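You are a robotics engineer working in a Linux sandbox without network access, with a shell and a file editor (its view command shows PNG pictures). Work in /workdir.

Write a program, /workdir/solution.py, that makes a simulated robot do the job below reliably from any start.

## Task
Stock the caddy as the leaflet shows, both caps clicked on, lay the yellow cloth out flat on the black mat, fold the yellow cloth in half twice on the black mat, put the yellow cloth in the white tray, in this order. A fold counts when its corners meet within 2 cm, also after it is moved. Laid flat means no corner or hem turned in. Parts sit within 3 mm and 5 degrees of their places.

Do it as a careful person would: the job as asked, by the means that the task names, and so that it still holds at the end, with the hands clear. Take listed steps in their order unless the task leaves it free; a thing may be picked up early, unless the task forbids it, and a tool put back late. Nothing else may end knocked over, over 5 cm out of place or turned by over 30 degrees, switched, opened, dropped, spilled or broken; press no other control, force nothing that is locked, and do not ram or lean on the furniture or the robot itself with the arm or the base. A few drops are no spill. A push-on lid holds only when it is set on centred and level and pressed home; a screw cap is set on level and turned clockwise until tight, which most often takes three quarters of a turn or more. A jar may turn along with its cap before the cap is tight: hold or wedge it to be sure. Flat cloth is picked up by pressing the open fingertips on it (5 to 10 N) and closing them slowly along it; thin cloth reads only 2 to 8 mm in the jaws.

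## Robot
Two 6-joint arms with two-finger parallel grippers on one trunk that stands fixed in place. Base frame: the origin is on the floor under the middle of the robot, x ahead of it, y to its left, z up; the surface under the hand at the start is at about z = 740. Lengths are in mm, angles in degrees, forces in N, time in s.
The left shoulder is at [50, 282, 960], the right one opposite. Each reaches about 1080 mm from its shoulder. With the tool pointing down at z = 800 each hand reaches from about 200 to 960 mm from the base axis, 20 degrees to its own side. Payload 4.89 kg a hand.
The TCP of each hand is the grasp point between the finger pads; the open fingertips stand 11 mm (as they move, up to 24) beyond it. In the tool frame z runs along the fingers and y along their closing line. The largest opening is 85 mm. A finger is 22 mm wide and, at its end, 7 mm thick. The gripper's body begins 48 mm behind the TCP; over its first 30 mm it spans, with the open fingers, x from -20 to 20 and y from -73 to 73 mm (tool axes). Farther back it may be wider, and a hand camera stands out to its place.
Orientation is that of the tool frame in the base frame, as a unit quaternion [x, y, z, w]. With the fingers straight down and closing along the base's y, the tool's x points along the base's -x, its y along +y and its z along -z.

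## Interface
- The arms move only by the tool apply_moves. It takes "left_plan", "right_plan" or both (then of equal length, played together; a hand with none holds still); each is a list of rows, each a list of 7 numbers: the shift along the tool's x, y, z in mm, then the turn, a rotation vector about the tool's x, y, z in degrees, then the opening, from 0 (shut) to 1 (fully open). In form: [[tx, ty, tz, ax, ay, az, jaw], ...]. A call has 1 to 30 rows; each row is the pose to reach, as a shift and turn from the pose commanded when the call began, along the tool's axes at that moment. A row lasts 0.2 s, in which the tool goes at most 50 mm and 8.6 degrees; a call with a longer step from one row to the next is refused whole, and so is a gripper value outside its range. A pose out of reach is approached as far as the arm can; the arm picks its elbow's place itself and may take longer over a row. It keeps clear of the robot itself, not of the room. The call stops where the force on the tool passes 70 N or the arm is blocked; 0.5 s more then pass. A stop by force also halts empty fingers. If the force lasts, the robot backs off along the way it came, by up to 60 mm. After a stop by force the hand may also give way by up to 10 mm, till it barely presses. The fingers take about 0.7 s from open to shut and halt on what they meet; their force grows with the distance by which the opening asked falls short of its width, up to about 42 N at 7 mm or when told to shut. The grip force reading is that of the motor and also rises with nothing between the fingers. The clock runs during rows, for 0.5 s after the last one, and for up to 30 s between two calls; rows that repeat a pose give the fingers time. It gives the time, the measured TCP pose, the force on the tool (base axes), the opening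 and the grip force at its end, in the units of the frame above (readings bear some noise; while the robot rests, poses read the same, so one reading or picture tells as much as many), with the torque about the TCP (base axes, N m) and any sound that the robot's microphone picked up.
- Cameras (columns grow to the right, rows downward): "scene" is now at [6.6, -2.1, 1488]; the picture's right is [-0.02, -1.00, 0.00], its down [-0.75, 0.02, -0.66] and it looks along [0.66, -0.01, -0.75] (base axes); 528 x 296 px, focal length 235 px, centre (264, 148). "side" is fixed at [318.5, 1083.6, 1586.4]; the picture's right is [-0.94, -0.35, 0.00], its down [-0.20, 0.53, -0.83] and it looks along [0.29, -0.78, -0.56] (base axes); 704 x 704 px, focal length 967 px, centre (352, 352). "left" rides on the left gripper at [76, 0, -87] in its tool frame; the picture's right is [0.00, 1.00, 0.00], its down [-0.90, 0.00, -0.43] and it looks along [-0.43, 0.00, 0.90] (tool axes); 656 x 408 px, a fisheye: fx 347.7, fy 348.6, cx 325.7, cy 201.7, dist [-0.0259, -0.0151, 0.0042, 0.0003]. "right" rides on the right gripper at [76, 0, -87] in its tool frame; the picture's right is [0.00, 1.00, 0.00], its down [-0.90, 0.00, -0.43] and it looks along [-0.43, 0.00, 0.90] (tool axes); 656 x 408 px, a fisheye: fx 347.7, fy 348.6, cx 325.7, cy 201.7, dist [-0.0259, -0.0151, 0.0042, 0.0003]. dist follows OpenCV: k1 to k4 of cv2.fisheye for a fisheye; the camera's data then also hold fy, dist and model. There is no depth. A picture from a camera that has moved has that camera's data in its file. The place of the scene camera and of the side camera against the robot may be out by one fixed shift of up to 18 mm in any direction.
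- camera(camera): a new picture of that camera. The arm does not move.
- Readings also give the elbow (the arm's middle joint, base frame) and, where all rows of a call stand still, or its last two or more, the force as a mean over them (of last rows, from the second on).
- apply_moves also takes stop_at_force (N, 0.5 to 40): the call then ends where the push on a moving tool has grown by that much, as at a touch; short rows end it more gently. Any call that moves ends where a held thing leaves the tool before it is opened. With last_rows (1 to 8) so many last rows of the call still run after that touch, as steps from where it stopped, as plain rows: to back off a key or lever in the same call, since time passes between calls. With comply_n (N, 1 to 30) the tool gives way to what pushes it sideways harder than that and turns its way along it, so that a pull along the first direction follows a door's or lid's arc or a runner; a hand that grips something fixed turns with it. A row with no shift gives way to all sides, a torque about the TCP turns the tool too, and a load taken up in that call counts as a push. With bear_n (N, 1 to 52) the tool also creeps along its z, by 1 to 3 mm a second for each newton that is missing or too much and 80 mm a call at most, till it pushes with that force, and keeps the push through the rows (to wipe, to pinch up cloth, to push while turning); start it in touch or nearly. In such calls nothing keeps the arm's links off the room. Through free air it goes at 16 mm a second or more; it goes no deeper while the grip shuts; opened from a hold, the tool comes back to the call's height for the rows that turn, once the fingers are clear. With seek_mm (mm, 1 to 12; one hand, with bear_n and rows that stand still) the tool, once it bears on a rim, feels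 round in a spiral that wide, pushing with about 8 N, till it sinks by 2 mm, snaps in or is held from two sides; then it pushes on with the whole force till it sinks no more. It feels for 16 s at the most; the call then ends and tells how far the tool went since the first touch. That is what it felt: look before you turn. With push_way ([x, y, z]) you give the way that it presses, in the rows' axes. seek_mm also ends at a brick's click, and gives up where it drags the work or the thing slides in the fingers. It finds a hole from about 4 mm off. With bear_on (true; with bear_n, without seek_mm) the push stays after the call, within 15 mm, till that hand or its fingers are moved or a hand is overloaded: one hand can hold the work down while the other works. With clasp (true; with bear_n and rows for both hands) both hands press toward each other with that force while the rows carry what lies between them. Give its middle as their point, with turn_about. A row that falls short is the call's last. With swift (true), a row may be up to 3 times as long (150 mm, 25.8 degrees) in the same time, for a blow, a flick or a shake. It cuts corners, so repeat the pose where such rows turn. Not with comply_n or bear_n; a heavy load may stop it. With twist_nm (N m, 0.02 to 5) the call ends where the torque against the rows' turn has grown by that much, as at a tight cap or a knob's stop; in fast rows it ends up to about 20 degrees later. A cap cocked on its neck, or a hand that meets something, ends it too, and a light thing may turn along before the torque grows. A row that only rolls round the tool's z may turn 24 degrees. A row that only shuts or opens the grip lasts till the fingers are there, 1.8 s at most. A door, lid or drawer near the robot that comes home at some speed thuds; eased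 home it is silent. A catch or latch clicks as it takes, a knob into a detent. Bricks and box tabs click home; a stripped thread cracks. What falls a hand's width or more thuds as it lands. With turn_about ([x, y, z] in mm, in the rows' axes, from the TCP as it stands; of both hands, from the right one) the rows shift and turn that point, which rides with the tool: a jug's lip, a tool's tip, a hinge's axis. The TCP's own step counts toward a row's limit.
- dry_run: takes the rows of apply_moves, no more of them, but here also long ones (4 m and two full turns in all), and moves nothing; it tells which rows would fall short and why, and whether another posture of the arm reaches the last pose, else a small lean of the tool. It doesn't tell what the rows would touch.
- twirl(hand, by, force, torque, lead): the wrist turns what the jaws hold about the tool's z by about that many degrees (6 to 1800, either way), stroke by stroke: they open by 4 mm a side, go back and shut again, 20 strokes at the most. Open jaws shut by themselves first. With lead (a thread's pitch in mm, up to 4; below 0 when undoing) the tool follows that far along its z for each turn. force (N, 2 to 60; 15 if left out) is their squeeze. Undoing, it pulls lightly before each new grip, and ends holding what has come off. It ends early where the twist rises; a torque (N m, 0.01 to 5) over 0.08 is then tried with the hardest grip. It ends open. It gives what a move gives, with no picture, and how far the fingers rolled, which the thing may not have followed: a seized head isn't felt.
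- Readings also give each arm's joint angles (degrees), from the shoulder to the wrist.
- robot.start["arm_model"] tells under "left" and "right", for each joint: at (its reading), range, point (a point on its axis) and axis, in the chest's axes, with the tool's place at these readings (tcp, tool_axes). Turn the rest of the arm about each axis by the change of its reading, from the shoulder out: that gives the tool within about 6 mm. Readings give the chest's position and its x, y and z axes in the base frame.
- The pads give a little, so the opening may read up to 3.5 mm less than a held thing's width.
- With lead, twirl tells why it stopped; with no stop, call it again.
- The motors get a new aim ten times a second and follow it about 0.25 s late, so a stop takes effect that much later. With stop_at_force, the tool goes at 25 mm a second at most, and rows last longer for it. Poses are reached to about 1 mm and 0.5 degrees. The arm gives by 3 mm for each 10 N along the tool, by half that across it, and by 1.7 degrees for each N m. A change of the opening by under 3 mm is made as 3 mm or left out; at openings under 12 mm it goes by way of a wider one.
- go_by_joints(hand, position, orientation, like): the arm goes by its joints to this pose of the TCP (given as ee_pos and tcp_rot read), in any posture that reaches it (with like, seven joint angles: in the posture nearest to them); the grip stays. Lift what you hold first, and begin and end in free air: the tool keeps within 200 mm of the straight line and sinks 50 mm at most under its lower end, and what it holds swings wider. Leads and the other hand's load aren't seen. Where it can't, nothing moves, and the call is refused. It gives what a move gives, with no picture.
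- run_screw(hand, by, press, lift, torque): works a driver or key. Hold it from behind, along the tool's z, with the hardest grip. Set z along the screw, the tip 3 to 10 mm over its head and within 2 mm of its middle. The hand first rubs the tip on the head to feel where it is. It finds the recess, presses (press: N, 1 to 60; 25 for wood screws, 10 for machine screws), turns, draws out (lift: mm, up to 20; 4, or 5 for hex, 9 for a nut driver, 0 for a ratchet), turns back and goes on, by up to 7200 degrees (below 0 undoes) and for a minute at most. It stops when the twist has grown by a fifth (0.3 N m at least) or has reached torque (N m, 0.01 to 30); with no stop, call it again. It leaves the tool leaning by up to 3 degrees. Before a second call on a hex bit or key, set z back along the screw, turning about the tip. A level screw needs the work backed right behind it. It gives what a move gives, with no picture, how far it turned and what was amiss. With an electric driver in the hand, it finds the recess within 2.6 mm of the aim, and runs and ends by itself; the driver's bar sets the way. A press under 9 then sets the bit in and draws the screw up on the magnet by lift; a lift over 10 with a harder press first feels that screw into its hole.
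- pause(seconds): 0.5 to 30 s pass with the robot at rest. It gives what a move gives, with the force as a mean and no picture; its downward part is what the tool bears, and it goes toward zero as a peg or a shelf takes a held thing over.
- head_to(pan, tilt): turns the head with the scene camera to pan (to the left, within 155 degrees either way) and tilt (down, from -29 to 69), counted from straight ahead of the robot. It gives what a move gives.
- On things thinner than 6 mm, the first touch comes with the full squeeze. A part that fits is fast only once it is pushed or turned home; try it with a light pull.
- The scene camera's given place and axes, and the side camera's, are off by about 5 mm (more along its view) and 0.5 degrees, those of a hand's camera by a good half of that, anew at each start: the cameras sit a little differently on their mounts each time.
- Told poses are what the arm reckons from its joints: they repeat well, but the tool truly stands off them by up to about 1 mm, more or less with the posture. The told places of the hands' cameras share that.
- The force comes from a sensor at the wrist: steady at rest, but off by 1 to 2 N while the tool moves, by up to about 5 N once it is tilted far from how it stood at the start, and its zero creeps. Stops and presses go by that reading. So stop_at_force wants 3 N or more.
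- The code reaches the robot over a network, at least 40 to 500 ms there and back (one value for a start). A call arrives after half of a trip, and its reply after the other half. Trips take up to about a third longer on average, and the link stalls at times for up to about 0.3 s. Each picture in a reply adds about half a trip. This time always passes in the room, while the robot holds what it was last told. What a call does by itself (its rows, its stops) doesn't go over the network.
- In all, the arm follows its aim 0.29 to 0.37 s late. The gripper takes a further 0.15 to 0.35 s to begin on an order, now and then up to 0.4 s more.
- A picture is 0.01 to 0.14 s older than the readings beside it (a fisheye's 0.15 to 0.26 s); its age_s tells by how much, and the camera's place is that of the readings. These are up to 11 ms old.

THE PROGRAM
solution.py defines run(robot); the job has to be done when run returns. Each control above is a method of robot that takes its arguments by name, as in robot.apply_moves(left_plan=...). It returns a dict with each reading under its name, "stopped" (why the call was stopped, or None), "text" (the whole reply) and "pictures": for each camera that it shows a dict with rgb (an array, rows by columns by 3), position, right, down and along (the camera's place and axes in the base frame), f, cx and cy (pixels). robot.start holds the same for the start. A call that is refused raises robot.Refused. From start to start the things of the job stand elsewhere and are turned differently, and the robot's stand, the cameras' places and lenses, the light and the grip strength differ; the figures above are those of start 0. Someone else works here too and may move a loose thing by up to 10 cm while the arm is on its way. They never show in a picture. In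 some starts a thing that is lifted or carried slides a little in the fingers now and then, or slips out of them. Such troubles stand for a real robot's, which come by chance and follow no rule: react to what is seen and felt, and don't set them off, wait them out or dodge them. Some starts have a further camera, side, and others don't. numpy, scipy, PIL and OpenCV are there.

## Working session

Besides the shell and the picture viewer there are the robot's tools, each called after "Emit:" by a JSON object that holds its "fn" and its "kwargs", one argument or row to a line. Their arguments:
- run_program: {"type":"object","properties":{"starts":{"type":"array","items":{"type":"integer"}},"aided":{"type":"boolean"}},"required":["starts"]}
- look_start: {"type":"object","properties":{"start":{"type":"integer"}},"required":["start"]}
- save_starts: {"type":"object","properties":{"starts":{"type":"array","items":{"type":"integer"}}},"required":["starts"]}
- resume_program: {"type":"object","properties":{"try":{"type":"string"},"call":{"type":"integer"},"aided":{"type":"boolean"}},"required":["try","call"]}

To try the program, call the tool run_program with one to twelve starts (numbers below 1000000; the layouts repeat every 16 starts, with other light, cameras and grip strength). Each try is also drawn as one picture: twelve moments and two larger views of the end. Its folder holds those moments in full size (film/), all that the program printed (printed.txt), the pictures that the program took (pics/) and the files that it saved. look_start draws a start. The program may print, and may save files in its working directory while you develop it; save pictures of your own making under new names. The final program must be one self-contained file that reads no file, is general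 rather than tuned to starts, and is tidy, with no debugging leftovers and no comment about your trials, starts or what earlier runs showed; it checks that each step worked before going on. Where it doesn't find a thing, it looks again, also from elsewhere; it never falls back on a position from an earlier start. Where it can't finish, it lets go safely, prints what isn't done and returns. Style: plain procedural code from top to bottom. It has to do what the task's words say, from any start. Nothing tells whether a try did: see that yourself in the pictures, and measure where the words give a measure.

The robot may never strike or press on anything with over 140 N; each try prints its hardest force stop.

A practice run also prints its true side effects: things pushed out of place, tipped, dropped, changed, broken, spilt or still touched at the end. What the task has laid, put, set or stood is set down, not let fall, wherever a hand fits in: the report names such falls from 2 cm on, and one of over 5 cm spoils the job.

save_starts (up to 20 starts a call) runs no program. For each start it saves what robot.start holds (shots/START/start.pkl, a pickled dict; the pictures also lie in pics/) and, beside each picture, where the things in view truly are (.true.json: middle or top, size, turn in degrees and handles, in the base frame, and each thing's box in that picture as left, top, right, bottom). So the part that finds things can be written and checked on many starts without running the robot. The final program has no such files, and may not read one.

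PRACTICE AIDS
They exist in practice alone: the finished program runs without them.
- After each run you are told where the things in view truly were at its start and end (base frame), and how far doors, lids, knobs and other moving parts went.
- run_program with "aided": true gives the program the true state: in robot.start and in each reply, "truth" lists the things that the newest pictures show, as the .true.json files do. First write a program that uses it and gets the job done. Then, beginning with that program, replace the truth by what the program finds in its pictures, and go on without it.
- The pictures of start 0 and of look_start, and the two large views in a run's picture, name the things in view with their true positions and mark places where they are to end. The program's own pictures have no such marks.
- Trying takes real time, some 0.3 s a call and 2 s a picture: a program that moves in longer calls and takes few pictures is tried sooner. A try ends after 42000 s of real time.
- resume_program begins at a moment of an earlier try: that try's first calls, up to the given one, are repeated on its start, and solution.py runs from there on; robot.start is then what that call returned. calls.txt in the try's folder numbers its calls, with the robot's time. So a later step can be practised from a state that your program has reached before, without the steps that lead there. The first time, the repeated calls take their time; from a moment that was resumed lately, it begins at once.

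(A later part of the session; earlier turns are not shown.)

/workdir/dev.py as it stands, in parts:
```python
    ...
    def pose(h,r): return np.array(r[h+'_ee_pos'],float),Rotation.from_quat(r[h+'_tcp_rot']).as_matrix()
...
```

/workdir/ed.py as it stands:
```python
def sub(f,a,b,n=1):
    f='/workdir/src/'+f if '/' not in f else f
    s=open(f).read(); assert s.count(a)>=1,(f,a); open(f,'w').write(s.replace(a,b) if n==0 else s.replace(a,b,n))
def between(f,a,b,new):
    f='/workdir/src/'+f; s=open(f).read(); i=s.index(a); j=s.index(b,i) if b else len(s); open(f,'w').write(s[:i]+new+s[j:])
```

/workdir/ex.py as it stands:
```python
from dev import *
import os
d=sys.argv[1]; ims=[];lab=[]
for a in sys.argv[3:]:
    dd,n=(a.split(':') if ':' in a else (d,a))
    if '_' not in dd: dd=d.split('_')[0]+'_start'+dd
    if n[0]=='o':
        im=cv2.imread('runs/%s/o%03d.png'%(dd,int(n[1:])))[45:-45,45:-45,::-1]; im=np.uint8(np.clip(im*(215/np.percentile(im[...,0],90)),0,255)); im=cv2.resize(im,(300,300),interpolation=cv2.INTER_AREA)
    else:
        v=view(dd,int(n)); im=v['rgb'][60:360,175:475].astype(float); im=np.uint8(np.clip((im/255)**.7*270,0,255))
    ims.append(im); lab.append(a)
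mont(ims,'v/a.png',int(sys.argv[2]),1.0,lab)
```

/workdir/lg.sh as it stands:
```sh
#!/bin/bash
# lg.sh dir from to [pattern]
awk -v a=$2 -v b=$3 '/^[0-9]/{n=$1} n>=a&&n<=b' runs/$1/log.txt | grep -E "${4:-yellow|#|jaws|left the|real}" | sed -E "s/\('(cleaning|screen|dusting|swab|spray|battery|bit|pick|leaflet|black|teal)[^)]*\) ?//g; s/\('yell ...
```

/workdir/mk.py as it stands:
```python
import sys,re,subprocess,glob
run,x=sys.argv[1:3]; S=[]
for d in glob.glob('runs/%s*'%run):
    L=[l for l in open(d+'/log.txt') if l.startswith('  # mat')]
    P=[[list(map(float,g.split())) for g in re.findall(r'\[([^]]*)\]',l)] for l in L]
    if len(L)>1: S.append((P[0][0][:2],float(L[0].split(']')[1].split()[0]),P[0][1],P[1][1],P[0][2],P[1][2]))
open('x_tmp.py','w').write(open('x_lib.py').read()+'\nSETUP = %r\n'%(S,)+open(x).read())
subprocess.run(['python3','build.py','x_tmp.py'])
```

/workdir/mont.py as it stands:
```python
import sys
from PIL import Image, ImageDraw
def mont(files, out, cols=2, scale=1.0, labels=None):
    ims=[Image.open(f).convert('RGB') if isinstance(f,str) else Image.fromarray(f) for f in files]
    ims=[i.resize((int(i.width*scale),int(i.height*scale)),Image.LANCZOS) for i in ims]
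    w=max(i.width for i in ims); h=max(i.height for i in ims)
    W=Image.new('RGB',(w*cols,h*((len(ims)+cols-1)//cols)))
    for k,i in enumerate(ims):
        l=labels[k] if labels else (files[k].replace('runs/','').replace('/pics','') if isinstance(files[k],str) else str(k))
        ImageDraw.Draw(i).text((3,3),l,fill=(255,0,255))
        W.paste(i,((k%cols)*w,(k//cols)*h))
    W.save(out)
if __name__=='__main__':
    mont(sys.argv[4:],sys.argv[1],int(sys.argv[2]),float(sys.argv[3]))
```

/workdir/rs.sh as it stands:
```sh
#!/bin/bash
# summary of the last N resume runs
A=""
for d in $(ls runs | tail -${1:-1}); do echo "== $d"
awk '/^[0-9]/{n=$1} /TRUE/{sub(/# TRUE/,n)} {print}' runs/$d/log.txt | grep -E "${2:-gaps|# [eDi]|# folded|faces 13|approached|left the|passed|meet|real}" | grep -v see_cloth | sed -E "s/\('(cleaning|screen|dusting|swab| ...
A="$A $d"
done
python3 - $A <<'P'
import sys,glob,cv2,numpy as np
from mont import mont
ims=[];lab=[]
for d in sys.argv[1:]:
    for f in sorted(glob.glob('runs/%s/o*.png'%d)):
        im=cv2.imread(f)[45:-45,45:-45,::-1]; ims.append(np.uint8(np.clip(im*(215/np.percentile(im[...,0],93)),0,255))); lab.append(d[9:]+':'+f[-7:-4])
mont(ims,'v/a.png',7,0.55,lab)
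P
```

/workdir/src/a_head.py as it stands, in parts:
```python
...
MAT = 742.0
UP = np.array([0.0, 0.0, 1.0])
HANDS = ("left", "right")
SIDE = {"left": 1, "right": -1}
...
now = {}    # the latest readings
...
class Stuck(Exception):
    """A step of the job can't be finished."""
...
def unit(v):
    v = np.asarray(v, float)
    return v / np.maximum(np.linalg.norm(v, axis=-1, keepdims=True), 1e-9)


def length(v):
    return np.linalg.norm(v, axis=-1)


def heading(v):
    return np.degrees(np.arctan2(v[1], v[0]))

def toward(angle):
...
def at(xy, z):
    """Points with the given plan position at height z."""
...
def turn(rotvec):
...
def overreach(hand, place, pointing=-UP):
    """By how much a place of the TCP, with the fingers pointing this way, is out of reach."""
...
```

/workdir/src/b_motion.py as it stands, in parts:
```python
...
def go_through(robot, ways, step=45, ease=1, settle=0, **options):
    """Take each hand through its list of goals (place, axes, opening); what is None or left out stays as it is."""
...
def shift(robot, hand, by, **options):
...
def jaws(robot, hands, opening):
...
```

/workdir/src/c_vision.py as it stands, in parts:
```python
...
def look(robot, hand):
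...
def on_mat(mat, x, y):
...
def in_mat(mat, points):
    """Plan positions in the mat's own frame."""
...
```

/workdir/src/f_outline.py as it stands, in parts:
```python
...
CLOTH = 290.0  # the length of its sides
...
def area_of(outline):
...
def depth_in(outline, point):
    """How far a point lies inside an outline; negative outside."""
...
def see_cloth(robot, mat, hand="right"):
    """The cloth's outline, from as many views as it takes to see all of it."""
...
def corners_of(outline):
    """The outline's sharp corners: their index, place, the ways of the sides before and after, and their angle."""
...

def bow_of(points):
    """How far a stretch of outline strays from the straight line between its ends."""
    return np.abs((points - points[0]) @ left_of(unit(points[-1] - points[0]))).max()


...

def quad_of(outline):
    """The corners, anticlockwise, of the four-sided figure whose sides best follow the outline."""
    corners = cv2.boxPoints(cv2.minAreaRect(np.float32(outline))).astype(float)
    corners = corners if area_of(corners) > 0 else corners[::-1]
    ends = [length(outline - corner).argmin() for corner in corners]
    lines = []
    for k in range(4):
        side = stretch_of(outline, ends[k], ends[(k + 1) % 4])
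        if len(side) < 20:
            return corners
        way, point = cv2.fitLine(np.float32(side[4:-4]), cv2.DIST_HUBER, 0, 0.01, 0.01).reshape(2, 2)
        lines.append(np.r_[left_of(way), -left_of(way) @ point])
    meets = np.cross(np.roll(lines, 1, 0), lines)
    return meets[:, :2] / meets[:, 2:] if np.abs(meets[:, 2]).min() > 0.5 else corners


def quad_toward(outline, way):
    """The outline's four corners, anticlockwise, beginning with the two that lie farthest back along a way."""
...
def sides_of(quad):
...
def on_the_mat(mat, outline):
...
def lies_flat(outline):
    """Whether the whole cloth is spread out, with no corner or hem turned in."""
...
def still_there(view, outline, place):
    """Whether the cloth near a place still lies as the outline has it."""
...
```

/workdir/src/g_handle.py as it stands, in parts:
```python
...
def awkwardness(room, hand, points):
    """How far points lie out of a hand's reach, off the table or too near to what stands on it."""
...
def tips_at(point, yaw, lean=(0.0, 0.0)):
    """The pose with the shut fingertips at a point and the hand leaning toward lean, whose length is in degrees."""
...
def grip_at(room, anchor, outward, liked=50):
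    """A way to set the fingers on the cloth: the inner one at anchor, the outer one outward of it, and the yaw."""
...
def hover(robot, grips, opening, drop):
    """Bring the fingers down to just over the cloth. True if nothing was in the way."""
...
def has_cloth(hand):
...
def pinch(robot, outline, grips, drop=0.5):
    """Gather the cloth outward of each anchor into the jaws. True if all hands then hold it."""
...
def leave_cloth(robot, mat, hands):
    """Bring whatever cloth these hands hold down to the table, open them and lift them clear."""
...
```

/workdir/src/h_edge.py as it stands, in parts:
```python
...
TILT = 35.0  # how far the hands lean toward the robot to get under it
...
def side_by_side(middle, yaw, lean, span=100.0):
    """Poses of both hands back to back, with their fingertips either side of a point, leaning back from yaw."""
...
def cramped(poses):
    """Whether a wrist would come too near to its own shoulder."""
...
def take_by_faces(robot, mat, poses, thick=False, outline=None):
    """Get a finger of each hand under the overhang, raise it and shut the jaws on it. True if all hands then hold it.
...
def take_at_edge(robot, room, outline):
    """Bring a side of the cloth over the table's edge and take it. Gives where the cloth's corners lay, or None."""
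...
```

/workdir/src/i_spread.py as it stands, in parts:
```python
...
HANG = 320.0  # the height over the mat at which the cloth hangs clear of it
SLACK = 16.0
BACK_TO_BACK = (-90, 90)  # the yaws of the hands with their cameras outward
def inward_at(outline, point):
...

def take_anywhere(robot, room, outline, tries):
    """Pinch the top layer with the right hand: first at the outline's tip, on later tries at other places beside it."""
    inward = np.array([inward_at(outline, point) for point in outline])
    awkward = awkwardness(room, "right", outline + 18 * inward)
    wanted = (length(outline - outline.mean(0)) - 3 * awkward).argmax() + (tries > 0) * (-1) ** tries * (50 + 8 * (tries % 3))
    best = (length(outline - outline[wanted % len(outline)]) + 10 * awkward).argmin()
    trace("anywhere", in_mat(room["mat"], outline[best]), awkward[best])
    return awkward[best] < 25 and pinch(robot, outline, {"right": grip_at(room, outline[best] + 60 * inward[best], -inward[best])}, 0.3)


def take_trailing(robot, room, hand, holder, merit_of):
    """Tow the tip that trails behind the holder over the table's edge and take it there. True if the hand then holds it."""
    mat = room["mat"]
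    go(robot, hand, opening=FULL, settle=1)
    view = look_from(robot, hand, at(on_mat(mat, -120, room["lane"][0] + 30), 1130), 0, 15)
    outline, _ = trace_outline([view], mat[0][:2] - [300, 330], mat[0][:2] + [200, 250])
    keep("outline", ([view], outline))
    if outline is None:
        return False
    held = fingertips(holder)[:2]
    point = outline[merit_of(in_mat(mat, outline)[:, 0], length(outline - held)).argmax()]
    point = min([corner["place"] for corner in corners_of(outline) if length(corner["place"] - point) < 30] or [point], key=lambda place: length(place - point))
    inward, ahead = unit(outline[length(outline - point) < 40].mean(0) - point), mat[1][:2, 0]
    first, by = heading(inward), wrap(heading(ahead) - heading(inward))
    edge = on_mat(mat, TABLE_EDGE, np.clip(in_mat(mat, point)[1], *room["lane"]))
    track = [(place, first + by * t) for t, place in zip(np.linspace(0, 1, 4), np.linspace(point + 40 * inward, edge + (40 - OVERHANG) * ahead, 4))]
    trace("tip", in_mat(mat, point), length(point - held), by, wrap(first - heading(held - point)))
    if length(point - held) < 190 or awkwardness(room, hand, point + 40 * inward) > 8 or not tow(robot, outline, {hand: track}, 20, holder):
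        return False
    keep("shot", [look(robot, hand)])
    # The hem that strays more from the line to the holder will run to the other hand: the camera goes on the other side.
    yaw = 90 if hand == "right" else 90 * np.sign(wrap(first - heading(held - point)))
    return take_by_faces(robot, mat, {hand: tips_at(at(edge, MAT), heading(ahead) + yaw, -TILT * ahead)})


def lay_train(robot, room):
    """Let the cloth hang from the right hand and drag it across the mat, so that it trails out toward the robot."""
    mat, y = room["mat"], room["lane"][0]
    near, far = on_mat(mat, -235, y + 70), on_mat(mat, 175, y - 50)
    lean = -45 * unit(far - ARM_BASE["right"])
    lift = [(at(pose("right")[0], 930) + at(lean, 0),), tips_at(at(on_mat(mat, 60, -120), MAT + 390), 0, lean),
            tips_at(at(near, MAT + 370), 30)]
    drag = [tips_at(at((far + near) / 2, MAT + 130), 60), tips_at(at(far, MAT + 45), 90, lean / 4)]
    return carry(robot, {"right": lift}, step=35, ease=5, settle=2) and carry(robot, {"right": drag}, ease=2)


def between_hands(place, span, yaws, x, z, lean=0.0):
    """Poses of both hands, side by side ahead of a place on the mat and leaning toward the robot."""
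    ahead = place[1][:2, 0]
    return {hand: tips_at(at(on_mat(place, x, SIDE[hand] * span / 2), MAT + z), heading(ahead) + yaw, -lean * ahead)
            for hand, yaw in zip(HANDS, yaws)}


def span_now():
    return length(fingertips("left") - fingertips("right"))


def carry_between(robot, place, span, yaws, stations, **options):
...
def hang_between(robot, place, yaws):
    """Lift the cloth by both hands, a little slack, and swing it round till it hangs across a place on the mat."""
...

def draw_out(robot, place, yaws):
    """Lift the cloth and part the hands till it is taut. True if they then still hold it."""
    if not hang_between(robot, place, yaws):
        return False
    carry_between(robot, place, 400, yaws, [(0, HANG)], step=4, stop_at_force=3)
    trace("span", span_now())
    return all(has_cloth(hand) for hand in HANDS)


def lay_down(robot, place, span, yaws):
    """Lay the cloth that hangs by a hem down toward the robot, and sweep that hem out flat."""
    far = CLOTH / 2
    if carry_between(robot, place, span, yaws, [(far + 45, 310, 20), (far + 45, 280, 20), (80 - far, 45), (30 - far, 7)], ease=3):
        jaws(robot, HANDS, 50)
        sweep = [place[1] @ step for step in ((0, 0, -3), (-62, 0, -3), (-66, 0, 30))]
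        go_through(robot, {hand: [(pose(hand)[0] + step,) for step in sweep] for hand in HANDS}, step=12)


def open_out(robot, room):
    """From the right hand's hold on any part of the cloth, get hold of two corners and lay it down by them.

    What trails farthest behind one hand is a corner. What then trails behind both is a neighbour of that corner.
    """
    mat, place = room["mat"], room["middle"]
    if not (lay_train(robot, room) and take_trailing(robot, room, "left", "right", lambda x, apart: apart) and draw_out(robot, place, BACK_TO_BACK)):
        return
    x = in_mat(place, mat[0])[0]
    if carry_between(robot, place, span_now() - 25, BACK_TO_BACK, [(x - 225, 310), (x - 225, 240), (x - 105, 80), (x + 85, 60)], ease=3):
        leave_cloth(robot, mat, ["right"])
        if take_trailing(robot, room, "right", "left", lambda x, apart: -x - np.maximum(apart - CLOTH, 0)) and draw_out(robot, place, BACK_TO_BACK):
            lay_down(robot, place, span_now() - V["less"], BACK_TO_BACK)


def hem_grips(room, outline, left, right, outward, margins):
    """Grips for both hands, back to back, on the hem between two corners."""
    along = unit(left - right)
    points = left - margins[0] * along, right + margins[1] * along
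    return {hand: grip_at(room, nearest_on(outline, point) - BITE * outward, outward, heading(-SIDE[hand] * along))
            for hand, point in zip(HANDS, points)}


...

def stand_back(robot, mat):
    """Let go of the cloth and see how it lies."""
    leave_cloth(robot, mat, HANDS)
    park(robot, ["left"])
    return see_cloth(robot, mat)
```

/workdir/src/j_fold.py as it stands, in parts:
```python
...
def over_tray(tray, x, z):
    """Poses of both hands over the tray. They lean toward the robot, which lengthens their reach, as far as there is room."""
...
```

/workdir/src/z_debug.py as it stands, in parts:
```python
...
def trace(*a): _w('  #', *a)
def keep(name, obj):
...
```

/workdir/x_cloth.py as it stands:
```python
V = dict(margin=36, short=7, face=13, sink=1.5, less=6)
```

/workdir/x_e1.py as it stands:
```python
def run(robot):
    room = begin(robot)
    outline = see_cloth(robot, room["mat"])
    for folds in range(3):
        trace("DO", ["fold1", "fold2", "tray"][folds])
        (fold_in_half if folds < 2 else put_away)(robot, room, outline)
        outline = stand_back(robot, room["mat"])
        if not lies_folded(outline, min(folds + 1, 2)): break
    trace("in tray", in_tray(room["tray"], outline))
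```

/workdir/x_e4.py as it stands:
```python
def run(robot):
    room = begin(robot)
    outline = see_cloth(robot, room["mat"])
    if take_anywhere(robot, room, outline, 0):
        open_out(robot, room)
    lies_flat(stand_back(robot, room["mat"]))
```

```bash
cd /workdir && D=$(ls runs | tail -3); for d in $D; do echo == $d; ./lg.sh $d 15 90 '# (tip|span|flat)|faces [5-9]|left the|approached|meet' | cut -c1-130; done; python3 ch.py 4 0.7 $D
```

```text
== 079_start212
  # tip [-65.65 -63.12] 246.20 -11.92 24.68
37 take_trailing/take_by_faces 5 t368 9s l [332,-40,767] F[2,0,4] w3.6 g22  
  # span 260.86
  # tip [-16.37 -81.66] 181.53 -5.10 -50.91
== 080_start214
  # tip [-117.93  -75.06] 295.92 11.90 -3.03
33 take_trailing/take_by_faces 5 t422 5s l [295,-40,765] F[0,-1,4] w1.7 g35  
  # span 318.08
  # tip [-82.78 -89.15] 249.56 -4.18 -43.97
58 take_trailing/take_by_faces 5 t482 4s r [296,-41,765] F[0,1,2] w1.7 g35  
  # span 259.26
  # flat? 1.00 [292.41 295.46 280.46 290.77] [0.67 1.77 1.71 0.8 ] [ 5.06  6.18  3.76 -2.58]
== 081_start210
  # tip [-102.18  -80.69] 280.88 30.64 -22.71
35 take_trailing/take_by_faces 5 t421 4s l [358,-53,766] F[1,0,4] w1.8 g43  
  # span 319.20
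  # tip [-94.44 -69.59] 244.59 1.80 -44.78
60 take_trailing/take_by_faces 5 t479 4s r [357,-53,765] F[0,1,0] w1.8 g43  
  # span 255.59
  # flat? 1.01 [292.2  288.7  293.81 294.8 ] [0.81 1.15 1.22 0.59] [ 5.46  4.25 13.99  0.08]
```

View /workdir/v/a.png

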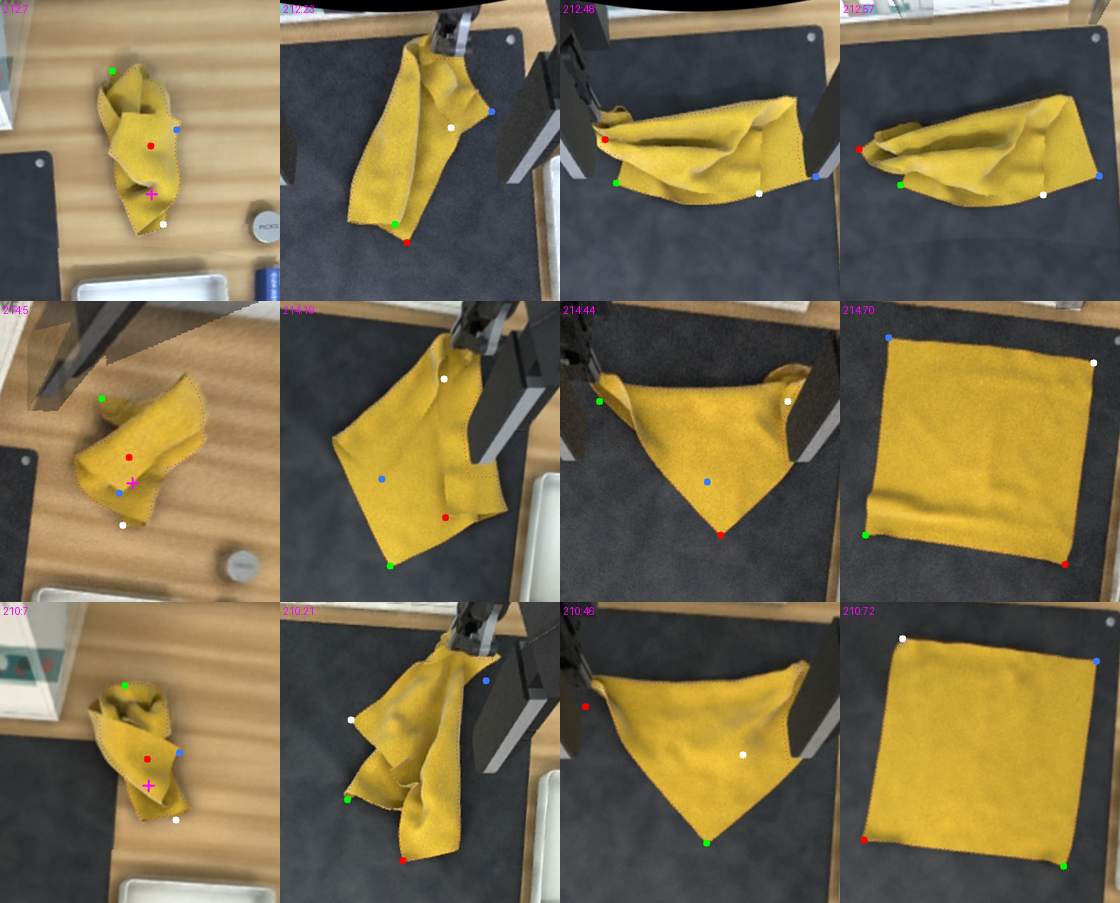

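```bash
cd /workdir && ./lg.sh 079_start212 20 40 'yellow'; ./lg.sh 081_start210 8 20 'yellow|pinch/go_t|levels'; python3 ex.py 079_start212 4 26 30 35 38 078_start209:49 078_start209:53 078_start209:58 078_start209:61 081_start210:24 081_start210:28 081_start210:33 081_start210:36
```

```text
23 CAM left open_out/take_trailing [[520,-28,743],[546,-11,743],[707,-149,743],[684,-91,754]],0.33,806.0)
26 CAM left take_trailing/tow [[520,-27,743],[546,-11,743],[707,-149,743],[684,-91,754]],0.33,806.0)
30 CAM left open_out/take_trailing [[334,-44,743],[360,-30,742],[584,-162,743],[499,-111,749]],0.33,806.0)
35 CAM left take_trailing/take_by_faces [[336,-47,735],[361,-31,743],[584,-162,743],[499,-111,749]],0.34,806.0)
38 CAM left take_trailing/take_by_faces [[337,-49,761],[357,-31,742],[580,-160,743],[495,-108,749]],0.33,806.0)
10 CAM right pinch/<genexpr> [[805,-306,741],[910,-273,742],[813,-355,759],[718,-345,741]],0,798.0) 
  # levels [2.04]
14 pinch/go_through 3 t369 6s r [766,-307,777] F[0,1,0] w3.1 g43  
15 CAM right take_anywhere/pinch [[807,-304,741],[910,-272,742],[810,-350,776],[723,-346,741]],0.19,797.0)
```

View /workdir/v/a.png

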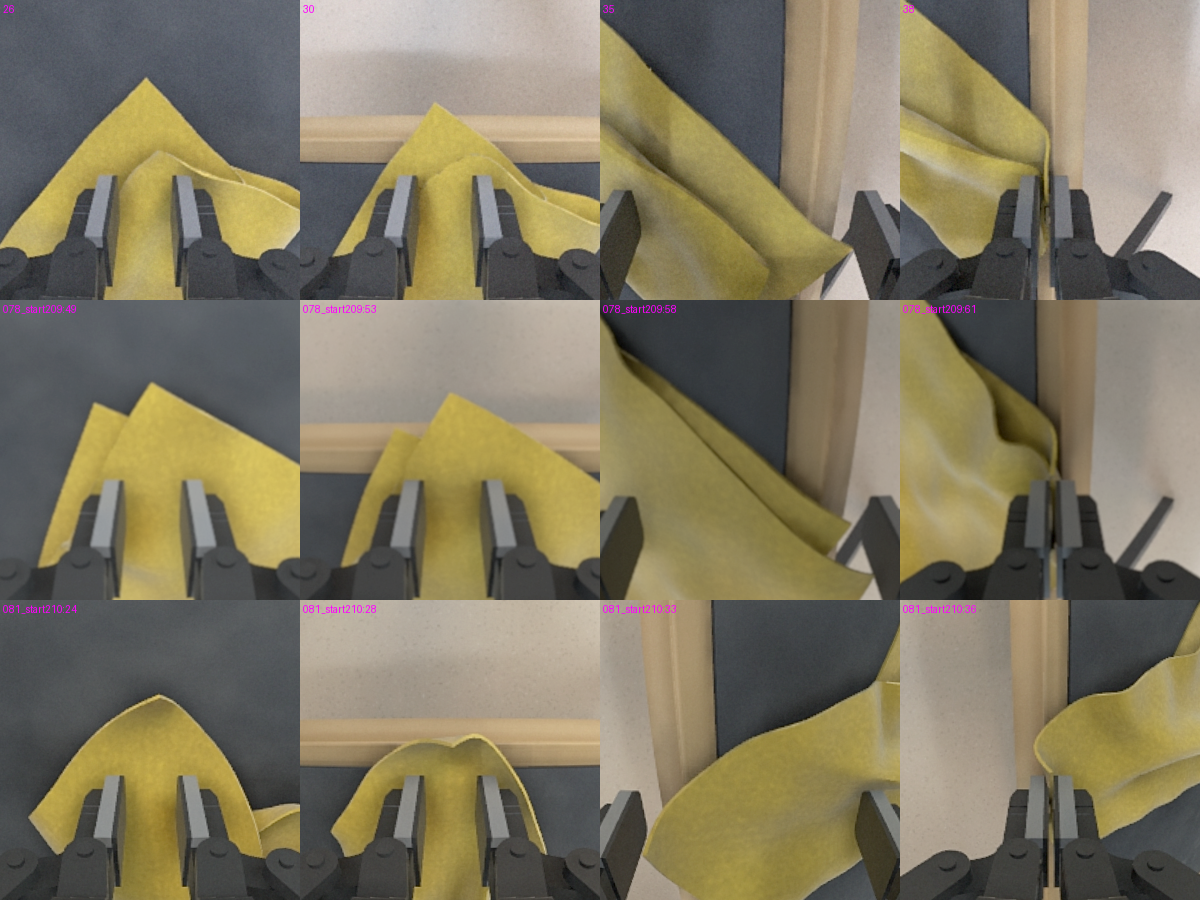

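```bash
cd /workdir && python3 - <<'E'
from ed import *
sub('i_spread.py','-TILT * ahead)})','-TILT * ahead)}, True)')
between('i_spread.py','    return awkward[best] < 25 and pinch','def take_trailing','''    grips = {"right": grip_at(room, outline[best] + 62 * inward[best], -inward[best])}
    if awkward[best] > 25 or not (hover(robot, grips, 48, 0) and still_there(look(robot, "right"), outline, outline[best])):
        return False
    jaws(robot, grips, 0)
    shift(robot, "right", 12 * UP, step=5)
    keep("shot", [look(robot, "right")])
    if not has_cloth("right"):
        jaws(robot, grips, 48)
    return has_cloth("right") or pinch(robot, outline, grips, 0.3)


''')
sub('i_spread.py','[(far + 45, 310, 20), (far + 45, 280, 20), (80 - far, 45), (30 - far, 7)]','[(far + 60, 310, 20), (far + 60, 290, 20), (90 - far, 45), (22 - far, 7)]')
E
python3 mk.py 077 x_e1.py
```

```text
1790 lines
```

Emit:
{"fn": "resume_program", "kwargs": {
  "try": "080_start214",
  "call": 226,
  "aided": true
}}

```text
start 214: the program ran to its end; ended at 766 s after 126 calls; force stops 0; side effects: none; picture: runs/082_start214/film.png
truly, at the start (base frame, mm): cleaning caddy middle [575.0, 273.0, 758.0], turned 92.0 degrees; screen spray middle [444.0, 349.0, 792.0], turned -5.0 degrees; dusting brush middle [384.0, 336.0, 787.0], turned -24.0 degrees; swab tube middle [483.0, 403.0, 773.0], turned 154.0 degrees; spray cap middle [559.0, 406.0, 754.0], turned 136.0 degrees; swab tube top middle [789.0, 355.0, 750.0], turned 104.0 degrees; yellow cloth middle [755.0, -411.0, 769.0], its own corners [[744.0, -405.0, 741.0], [828.0, -366.0, 744.0], [693.0, -391.0, 748.0], [647.0, -396.0, 742.0]], 20% lying open; black mat top [558.0, -3.0, 742.0], turned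 -97.0 degrees; white tray top [445.0, -357.0, 744.0], turned -97.0 degrees; white tray middle [445.0, -357.0, 752.0], turned -97.0 degrees; pick tin middle [587.0, -555.0, 748.0], turned -97.0 degrees; bit packet middle [493.0, -544.0, 748.0], turned -11.0 degrees; battery packet middle [374.0, -529.0, 748.0], turned -4.0 degrees
truly, at the end (base frame, mm): cleaning caddy middle [575.0, 273.0, 758.0], turned 92.0 degrees; screen spray middle [577.0, 226.0, 800.0], turned 46.0 degrees; dusting brush middle [575.0, 275.0, 794.0], turned -24.0 degrees; swab tube middle [573.0, 319.0, 780.0], turned 154.0 degrees; spray cap middle [578.0, 227.0, 842.0], turned 136.0 degrees; swab tube top middle [573.0, 320.0, 813.0], turned 105.0 degrees; yellow cloth middle [446.0, -351.0, 749.0], its own corners [[374.0, -420.0, 747.0], [376.0, -420.0, 746.0], [373.0, -417.0, 745.0], [376.0, -417.0, 750.0]], 26% lying open; black mat top [558.0, -3.0, 742.0], turned -97.0 degrees; white tray top [445.0, -357.0, 744.0], turned -97.0 degrees; leaflet middle [912.0, -9.0, 873.0], turned -99.0 degrees
truly, parts that move: teal kit box inner wall turns from 90 (shut) to 0 (open) degrees: -0 at the start, -0 to -0 on the way, -0 at the end; teal kit box left front ear turns from 90 (shut) to 0 (open) degrees: -0 at the start, -0 to -0 on the way, -0 at the end; teal kit box wall top turns from 90 (shut) to 0 (open) degrees: -0 at the start, -0 to -0 on the way, -0 at the end; teal kit box front wall turns from 90 (shut) to 0 (open) degrees: -0 at the start, -0 to -0 on the way, -0 at the end; teal kit box right front ear turns from 90 (shut) to 0 (open) degrees: -0 at the start, -0 to -0 on the way, -0 at the end
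```

```bash
cd /workdir && ./rs.sh 1 'gaps|# [eDi]|# folded|faces [5-9] |approached|left the|passed|meet|real'; python3 mk.py 077 x_e4.py
```

```text
== 082_start214
 5 [[420,-181,743],[462,104,745],[744,71,745],[708,-222,744]] 0 755 gaps [284,288,291,295,408,410]
 # DO fold1
 # edge [-123. -123] -53 (-70,10)
 22 [[279,-163,732],[312,122,738],[607,85,745],[565,-207,744]] 0 749 gaps [287,290,295,297,411,415]
 # edge [14 19] -51 (-70,10)
30 take_side/take_by_faces 5 t571 3s l [313,107,765] F[1,0,3] w1 g35 r [282,-153,766] F[1,1,2] w2 g35 
 44 [[568,-201,746],[603,85,746],[606,82,743],[556,-210,744]] 0 757 gaps [5,15,286,288,296,299]
 # folded? 1 [-2 -1 6 9] 4 7.67
 # DO fold2
 # edge [-124 -271] -201 (-70,10)
 61 [[296,-33,742],[584,-66,746],[582,-68,743],[290,-24,733]] 0 753 gaps [4,14,288,290,295,297]
 # edge [22 19] 12 (-70,10)
69 take_side/take_by_faces 6 t654 6s l [314,93,769] F[1,-1,4] w2 g35 r [301,-11,769] F[0,1,1] w2 g35 
 83 [[582,-73,744],[585,-66,744],[581,-68,743],[583,-66,748]] 0 764 gaps [4,5,5,6,8,8]
 # folded? 2 [-2 0 2 3] 2 4.51
 # DO tray
 # edge [-128 -276] -65 (-70,10)
 101 [[289,-116,740],[296,-118,742],[294,-116,739],[292,-115,746]] 0 758 gaps [4,5,6,7,7,8]
 # edge [24 13] -73 (-70,10)
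109 take_side/take_by_faces 6 t732 8s l [303,7,771] F[0,-2,7] w4 g35 r [291,-96,770] F[2,1,3] w4 g35 
 126 [[374,-420,747],[376,-420,746],[373,-417,745],[376,-417,750]] 0 766 gaps [2,4,4,5,5,6]
 # folded? 2 [-2 -1 -0 -0] 10 9.67
 # in tray True
real time 377.75
1787 lines
```

View /workdir/v/a.png

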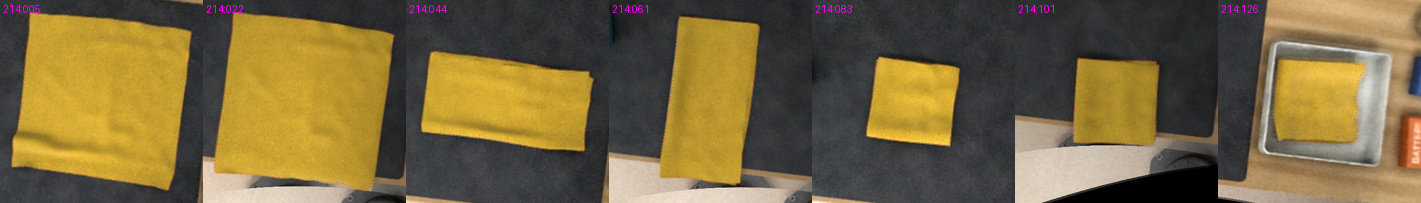

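```bash
cd /workdir && ./lg.sh 077_start209 336 338 'carry' ; python3 - <<'E'
from ed import *
between('j_fold.py','def over_tray','def hang_over_tray','''def over_tray(tray, x, z):
    """Poses of both hands over the tray, leaning toward the robot as their reach needs and their shoulders allow."""
    for lean in (25, 30, 20, 35, 15, 40, 10, 45, 5, 50, 0, 55, 60):
        poses = side_by_side(at(on_mat(tray, x, 0), MAT + z), heading(tray[1][:, 0]), lean)
        if not cramped(poses) and all(overreach(hand, place, axes[:, 2]) < 0 for hand, (place, axes) in poses.items()):
            return poses
    raise Stuck("the white tray is out of reach")


''')
E
cat > t21.py <<'E'
from dev import *
for p,yaw in (((649,-404),2),((626,-402),0),((658,-336),7),((498,-454),2),((445,-357),-7),((562,-410),-7),((649,-470),0),((720,-404),0),((500,-530),0)):
    tray=(at(p,764),turn(UP*yaw))
    print(p,[[round(overreach('left',*(lambda q:(q[0],q[1][:,2]))(side_by_side(at(on_mat(tray,x,0),MAT+z),yaw,l)['left']))) for l in (25,35,45,60)] for x,z in ((30,185),(74,160),(-37,14))])
E
python3 t21.py; python3 mk.py 077 x_e4.py
```

```text
338 carry/go_through 19 t647 6s l [670,-350,946] F[0,0,0] w4.8 g45 r [679,-457,942] F[-2,0,0] w4.0 g44   left hand out of reach,approached as fa
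(649, -404) [[19, -9, -34, -65], [36, 7, -19, -50], [-45, -67, -84, -100]]
(626, -402) [[4, -24, -50, -82], [21, -8, -35, -66], [-62, -84, -101, -118]]
(658, -336) [[-27, -53, -77, -106], [-12, -39, -64, -93], [-90, -109, -124, -138]]
(498, -454) [[-8, -29, -48, -71], [2, -20, -40, -64], [-62, -76, -86, -94]]
(445, -357) [[-120, -148, -174, -205], [-105, -134, -161, -192], [-189, -209, -225, -239]]
(562, -410) [[-25, -56, -84, -119], [-5, -37, -66, -101], [-95, -120, -140, -160]]
(649, -470) [[71, 44, 19, -11], [88, 60, 35, 4], [9, -13, -30, -47]]
(720, -404) [[58, 26, -2, -37], [78, 46, 17, -17], [-11, -37, -58, -79]]
(500, -530) [[58, 37, 18, -4], [69, 47, 27, 4], [6, -8, -19, -28]]
1789 lines
```

Emit:
{"fn": "resume_program", "kwargs": {
  "try": "077_start212",
  "call": 152,
  "aided": true
}}

```text
start 212: the program ran to its end; ended at 452 s after 70 calls; force stops 0; side effects: none; picture: runs/083_start212/film.png
truly, at the start (base frame, mm): cleaning caddy middle [605.0, 376.0, 756.0], turned -113.0 degrees; screen spray middle [434.0, 412.0, 792.0], turned 98.0 degrees; dusting brush middle [440.0, 339.0, 787.0], turned 55.0 degrees; swab tube middle [496.0, 359.0, 773.0], turned -36.0 degrees; spray cap middle [350.0, 437.0, 754.0], turned -151.0 degrees; swab tube top middle [504.0, 408.0, 750.0], turned -60.0 degrees; yellow cloth middle [838.0, -318.0, 760.0], its own corners [[835.0, -335.0, 741.0], [942.0, -280.0, 742.0], [858.0, -372.0, 768.0], [723.0, -353.0, 741.0]], 22% lying open; black mat top [584.0, 41.0, 742.0], turned -86.0 degrees; white tray top [540.0, -329.0, 744.0], turned -86.0 degrees; white tray middle [540.0, -329.0, 752.0], turned -86.0 degrees; leaflet middle [937.0, 81.0, 873.0], turned -85.0 degrees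; battery packet middle [503.0, -512.0, 748.0], turned 7.0 degrees; bit packet middle [622.0, -503.0, 748.0], turned 0.0 degrees
truly, at the end (base frame, mm): cleaning caddy middle [605.0, 376.0, 756.0], turned -113.0 degrees; screen spray middle [624.0, 419.0, 797.0], turned 97.0 degrees; dusting brush middle [604.0, 373.0, 793.0], turned 70.0 degrees; swab tube middle [587.0, 332.0, 779.0], turned -37.0 degrees; spray cap middle [624.0, 419.0, 840.0], turned -152.0 degrees; swab tube top middle [587.0, 332.0, 813.0], turned -66.0 degrees; yellow cloth middle [561.0, 1.0, 754.0], its own corners [[440.0, 118.0, 743.0], [493.0, 95.0, 746.0], [692.0, -45.0, 753.0], [476.0, -160.0, 743.0]], 57% lying open; black mat top [584.0, 41.0, 742.0], turned -86.0 degrees; white tray top [540.0, -329.0, 744.0], turned -86.0 degrees; leaflet middle [937.0, 81.0, 873.0], turned -85.0 degrees
truly, parts that move: teal kit box inner wall turns from 90 (shut) to 0 (open) degrees: -0 at the start, -0 to -0 on the way, -0 at the end; teal kit box left front ear turns from 90 (shut) to 0 (open) degrees: -0 at the start, -0 to -0 on the way, -0 at the end; teal kit box wall top turns from 90 (shut) to 0 (open) degrees: -0 at the start, -0 to -0 on the way, -0 at the end
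```

Emit:
{"fn": "resume_program", "kwargs": {
  "try": "077_start210",
  "call": 159,
  "aided": true
}}

```text
start 210: the program ran to its end; ended at 507 s after 70 calls; force stops 0; side effects: none; picture: runs/084_start210/film.png
truly, at the start (base frame, mm): cleaning caddy middle [677.0, 258.0, 758.0], turned 86.0 degrees; screen spray middle [513.0, 321.0, 792.0], turned 173.0 degrees; dusting brush middle [488.0, 430.0, 787.0], turned -172.0 degrees; swab tube middle [534.0, 393.0, 773.0], turned 75.0 degrees; spray cap middle [438.0, 427.0, 754.0], turned 144.0 degrees; swab tube top middle [859.0, 337.0, 750.0], turned -33.0 degrees; yellow cloth middle [823.0, -295.0, 760.0], its own corners [[805.0, -305.0, 741.0], [910.0, -273.0, 742.0], [814.0, -351.0, 761.0], [718.0, -346.0, 741.0]], 20% lying open; black mat top [618.0, -2.0, 742.0], turned -94.0 degrees; white tray top [523.0, -361.0, 744.0], turned -94.0 degrees; white tray middle [523.0, -361.0, 752.0], turned -94.0 degrees; bit packet middle [581.0, -545.0, 748.0], turned -8.0 degrees; battery packet middle [461.0, -537.0, 748.0], turned -1.0 degrees; pick tin middle [676.0, -552.0, 748.0], turned -94.0 degrees
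truly, at the end (base frame, mm): cleaning caddy middle [677.0, 258.0, 758.0], turned 86.0 degrees; screen spray middle [674.0, 212.0, 800.0], turned 173.0 degrees; dusting brush middle [678.0, 261.0, 794.0], turned 117.0 degrees; swab tube middle [680.0, 305.0, 780.0], turned 75.0 degrees; spray cap middle [674.0, 213.0, 843.0], turned 144.0 degrees; swab tube top middle [680.0, 306.0, 813.0], turned -32.0 degrees; yellow cloth middle [542.0, -11.0, 746.0], its own corners [[405.0, 135.0, 755.0], [408.0, -148.0, 751.0], [704.0, -147.0, 743.0], [655.0, 139.0, 743.0]], 89% lying open; black mat top [618.0, -2.0, 742.0], turned -94.0 degrees; white tray top [523.0, -361.0, 744.0], turned -94.0 degrees; leaflet middle [969.0, 24.0, 873.0], turned -94.0 degrees
truly, parts that move: teal kit box inner wall turns from 90 (shut) to 0 (open) degrees: -0 at the start, -0 to -0 on the way, -0 at the end; teal kit box left front ear turns from 90 (shut) to 0 (open) degrees: -0 at the start, -0 to -0 on the way, -0 at the end
```

```bash
cd /workdir && D=$(ls runs | tail -2); for d in $D; do echo == $d; ./lg.sh $d 5 90 'anywhere/jaws|pinch/go_t|# (tip|span|flat)|faces [5-9]|left the|approached|meet' | cut -c1-130; done; python3 ch.py 4 0.7 $D
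```

```text
== 083_start212
11 take_anywhere/jaws 1 t312 16s r [745,-329,776] F[0,0,1] w2.9 g10  
  # tip [-89.28 -35.69] 277.32 -4.65 21.95
33 take_trailing/take_by_faces 6 t363 7s l [333,-14,769] F[0,-1,1] w2.3 g22  
  # span 303.16
  # tip [ -10.66 -134.08] 243.96 -27.30 -39.86
58 take_trailing/take_by_faces 6 t424 4s r [335,-47,770] F[0,-1,2] w2.1 g22  
  # span 246.96
== 084_start210
11 take_anywhere/jaws 1 t366 17s r [749,-321,776] F[0,0,2] w5.2 g9  
  # tip [-120.3  -108.88] 296.89 0.37 1.15
33 take_trailing/take_by_faces 6 t418 5s l [359,-53,770] F[1,0,1] w1.8 g43  
  # span 318.57
  # tip [-99.74 -50.82] 237.75 1.75 -40.34
58 take_trailing/take_by_faces 6 t479 7s r [361,-35,769] F[0,1,1] w1.8 g43  
  # span 234.87
```

View /workdir/v/a.png

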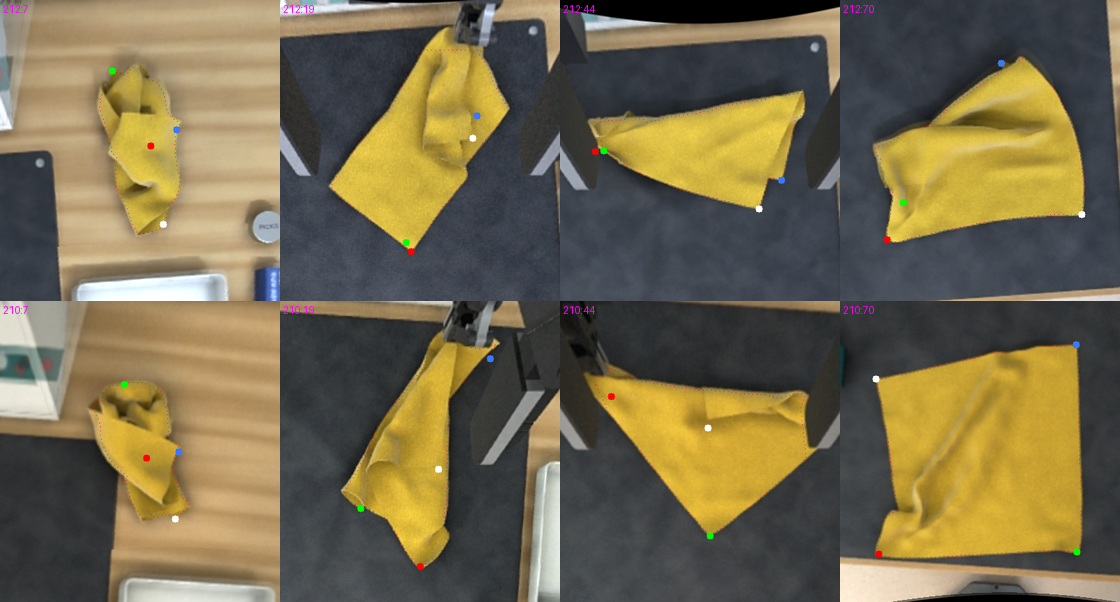

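```bash
cd /workdir && python3 - <<'E'
from ed import *
between('i_spread.py','def take_anywhere','    if awkward[best] > 25','''def take_anywhere(robot, room, outline, tries):
    """Take the top layer with the right hand, clear of the corners, which a pinch would crease for good.

    On a heap the place is near its end. Otherwise it is a hand's width from a corner, and another one at each try.
    """
    inward = np.array([inward_at(outline, point) for point in outline])
    awkward = awkwardness(room, "right", outline + 18 * inward)
    wanted = (length(outline - outline.mean(0)) - 3 * awkward).argmax()
    corners = sorted(corners_of(outline), key=lambda corner: abs(corner["angle"] - 90))
    if tries and corners:
        wanted = corners[(tries - 1) // 2 % len(corners)]["index"] + 42 * (-1) ** tries
    best = (length(outline - outline[wanted % len(outline)]) + 10 * awkward).argmin()
    trace("anywhere", in_mat(room["mat"], outline[best]), awkward[best])
    grips = {"right": grip_at(room, outline[best] + (56 if tries else 64) * inward[best], -inward[best])}
''')
between('i_spread.py','    # The hem that strays more','def lay_train','''    return take_by_faces(robot, mat, {hand: tips_at(at(edge, MAT), heading(ahead) + 90, -TILT * ahead)}, True)


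''')
between('i_spread.py','def between_hands','def span_now','''def between_hands(place, span, yaws, x, z, lean=0.0, toe=0.0):
    """Poses of both hands, side by side ahead of a place on the mat, toed in and leaning back."""
    ahead = heading(place[1][:, 0])
    return {hand: tips_at(at(on_mat(place, x, side * span / 2), MAT + z), ahead - side * toe + yaw, -lean * toward(ahead - side * toe))
            for (hand, side), yaw in zip(SIDE.items(), yaws)}


''')
between('i_spread.py','def draw_out','def stand_back','''def draw_out(robot, place, yaws):
    """Part the hands till the hanging cloth is taut. Gives their span then, or zero if they have lost it."""
    carry_between(robot, place, span_now() - 22, yaws, [(0, HANG)], settle=2)
    carry_between(robot, place, 400, yaws, [(0, HANG)], step=3, stop_at_force=3)
    trace("span", span_now(), now["left_ft_torque"], now["left_force"])
    return span_now() * all(has_cloth(hand) for hand in HANDS)


def lay_down(robot, place, span, yaws, toe):
    """Lay the cloth that hangs by two corners down toward the robot, and slip the fingers out from under them."""
    far = CLOTH / 2
    stations = [(far + 60, 310, 20, toe / 2), (far + 60, 290, 20, toe / 2), (90 - far, 45, 25, toe), (15 - far, 12, TILT, toe)]
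    if carry_between(robot, place, span, yaws, stations, ease=3):
        keep("shot", [look(robot, hand) for hand in HANDS])
        jaws(robot, HANDS, 22)
        go_through(robot, {hand: [(pose(hand)[0] - at(back * unit(pose(hand)[1][:2, 2]), -up),) for back, up in ((24, 3), (30, 25))]
                           for hand in HANDS}, step=8)


def open_out(robot, room):
    """From the right hand's hold on any part of the cloth, get hold of two corners and lay it down by them.

    What trails farthest behind one hand is a corner. What then trails behind both is a neighbour of that corner.
    """
    mat, place = room["mat"], room["middle"]
    x = in_mat(place, mat[0])[0]
    drag = [(x - 225, 310), (x - 225, 240), (x - 105, 80), (x + 60, 60)]
    if not (lay_train(robot, room) and take_trailing(robot, room, "left", "right", lambda x, apart: apart)
            and hang_between(robot, place, (0, 0)) and draw_out(robot, place, (0, 0))
            and carry_between(robot, place, span_now() - 25, (0, 0), drag, ease=3)):
        return
    leave_cloth(robot, mat, ["right"])
    if not (take_trailing(robot, room, "right", "left", lambda x, apart: -x - np.maximum(apart - CLOTH, 0))
            and hang_between(robot, place, (90, 90))):
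        return
    # Either face of the left corner may be the one that belongs on top. The hem is longer when it isn't twisted.
    span, yaws = max((draw_out(robot, place, yaws), yaws) for yaws in ((90, 90), BACK_TO_BACK))
    if span and carry_between(robot, place, span_now() - 22, yaws, [(0, HANG)]):
        lay_down(robot, place, span - V["less"], yaws, 45)


def near_hem_is_open(mat, outline):
    quad = quad_toward(outline, mat[1][:2, 0])
    hem = np.linspace(*quad[:2], 20)
    return area_of(outline) > 0.8 * CLOTH ** 2 and sides_of(quad).min() > CLOTH - 25 and min(depth_in(outline, point) for point in hem) > -10


def spread_cloth(robot, room, outline):
    """Work on the cloth till it lies flat on the mat. Gives its outline."""
    tries, relaid = int(area_of(outline) > 0.4 * CLOTH ** 2), False
    while not (lies_flat(outline) and on_the_mat(room["mat"], outline)):
        relaid = not relaid and near_hem_is_open(room["mat"], outline)
        if relaid:
            trace("DO hem")
            if take_at_edge(robot, room, outline) is not None and hang_between(robot, room["middle"], BACK_TO_BACK):
                lay_down(robot, room["middle"], span_now() + SLACK, BACK_TO_BACK, 0)
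        elif tries < 20:
            trace("DO open")
            if take_anywhere(robot, room, outline, tries):
                open_out(robot, room)
            tries += 1
        else:
            raise Stuck("the cloth could not be laid out flat")
        outline = stand_back(robot, room["mat"])
    return outline


''')
between('f_outline.py','def bow_of','def quad_of','')
E
sed -i 's/less=6/less=10/' x_lib.py x_cloth.py; python3 mk.py 077 x_e4.py
```

```text
1756 lines
```

Emit:
{"fn": "resume_program", "kwargs": {
  "try": "077_start210",
  "call": 159,
  "aided": true
}}

```text
start 210: the program ran to its end; ended at 403 s after 29 calls; force stops 0; side effects: none; picture: runs/085_start210/film.png
truly, at the start (base frame, mm): cleaning caddy middle [677.0, 258.0, 758.0], turned 86.0 degrees; screen spray middle [513.0, 321.0, 792.0], turned 173.0 degrees; dusting brush middle [488.0, 430.0, 787.0], turned -172.0 degrees; swab tube middle [534.0, 393.0, 773.0], turned 75.0 degrees; spray cap middle [438.0, 427.0, 754.0], turned 144.0 degrees; swab tube top middle [859.0, 337.0, 750.0], turned -33.0 degrees; yellow cloth middle [823.0, -295.0, 760.0], its own corners [[805.0, -305.0, 741.0], [910.0, -273.0, 742.0], [814.0, -351.0, 761.0], [718.0, -346.0, 741.0]], 20% lying open; black mat top [618.0, -2.0, 742.0], turned -94.0 degrees; white tray top [523.0, -361.0, 744.0], turned -94.0 degrees; white tray middle [523.0, -361.0, 752.0], turned -94.0 degrees; bit packet middle [581.0, -545.0, 748.0], turned -8.0 degrees; battery packet middle [461.0, -537.0, 748.0], turned -1.0 degrees; pick tin middle [676.0, -552.0, 748.0], turned -94.0 degrees
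truly, at the end (base frame, mm): cleaning caddy middle [677.0, 258.0, 758.0], turned 86.0 degrees; screen spray middle [674.0, 212.0, 800.0], turned 173.0 degrees; dusting brush middle [678.0, 261.0, 794.0], turned 117.0 degrees; swab tube middle [680.0, 305.0, 780.0], turned 75.0 degrees; spray cap middle [674.0, 213.0, 843.0], turned 144.0 degrees; swab tube top middle [680.0, 306.0, 813.0], turned -32.0 degrees; yellow cloth middle [656.0, -100.0, 749.0], its own corners [[486.0, -175.0, 746.0], [580.0, -22.0, 743.0], [806.0, -202.0, 743.0], [664.0, -54.0, 743.0]], 44% lying open; black mat top [618.0, -2.0, 742.0], turned -94.0 degrees; white tray top [523.0, -361.0, 744.0], turned -94.0 degrees; leaflet middle [969.0, 24.0, 873.0], turned -94.0 degrees
truly, parts that move: teal kit box inner wall turns from 90 (shut) to 0 (open) degrees: -0 at the start, -0 to -0 on the way, -0 at the end; teal kit box left front ear turns from 90 (shut) to 0 (open) degrees: -0 at the start, -0 to -0 on the way, -0 at the end
```

```bash
cd /workdir && cat > cs.sh <<'E'
D=$(ls runs | tail -$1); for d in $D; do echo == $d; ./lg.sh $d 5 900 'anywhere/jaws|pinch/go_t|# (tip|span|flat)|faces [5-9]|left the|approached|meet|lay_down.*yellow|see_cloth.*yellow' | cut -c1-130; done; python3 ch.py 4 0.6 $D
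E
chmod +x cs.sh; ./cs.sh 1
```

```text
== 085_start210
11 take_anywhere/jaws 1 t362 11s r [751,-320,775] F[1,0,2] w2.8 g43  
  # tip [-110.72 -183.03] 293.16 -67.70 55.22
20 hover/go_through 13 t386 5s l [529,-87,962] F[-1,0,0] w20.3 g0   left hand out of reach,approached as fa
27 CAM right stand_back/see_cloth [[486,-175,746],[580,-22,743],[806,-202,743],[664,-54,743]],0.44,774.0)
```

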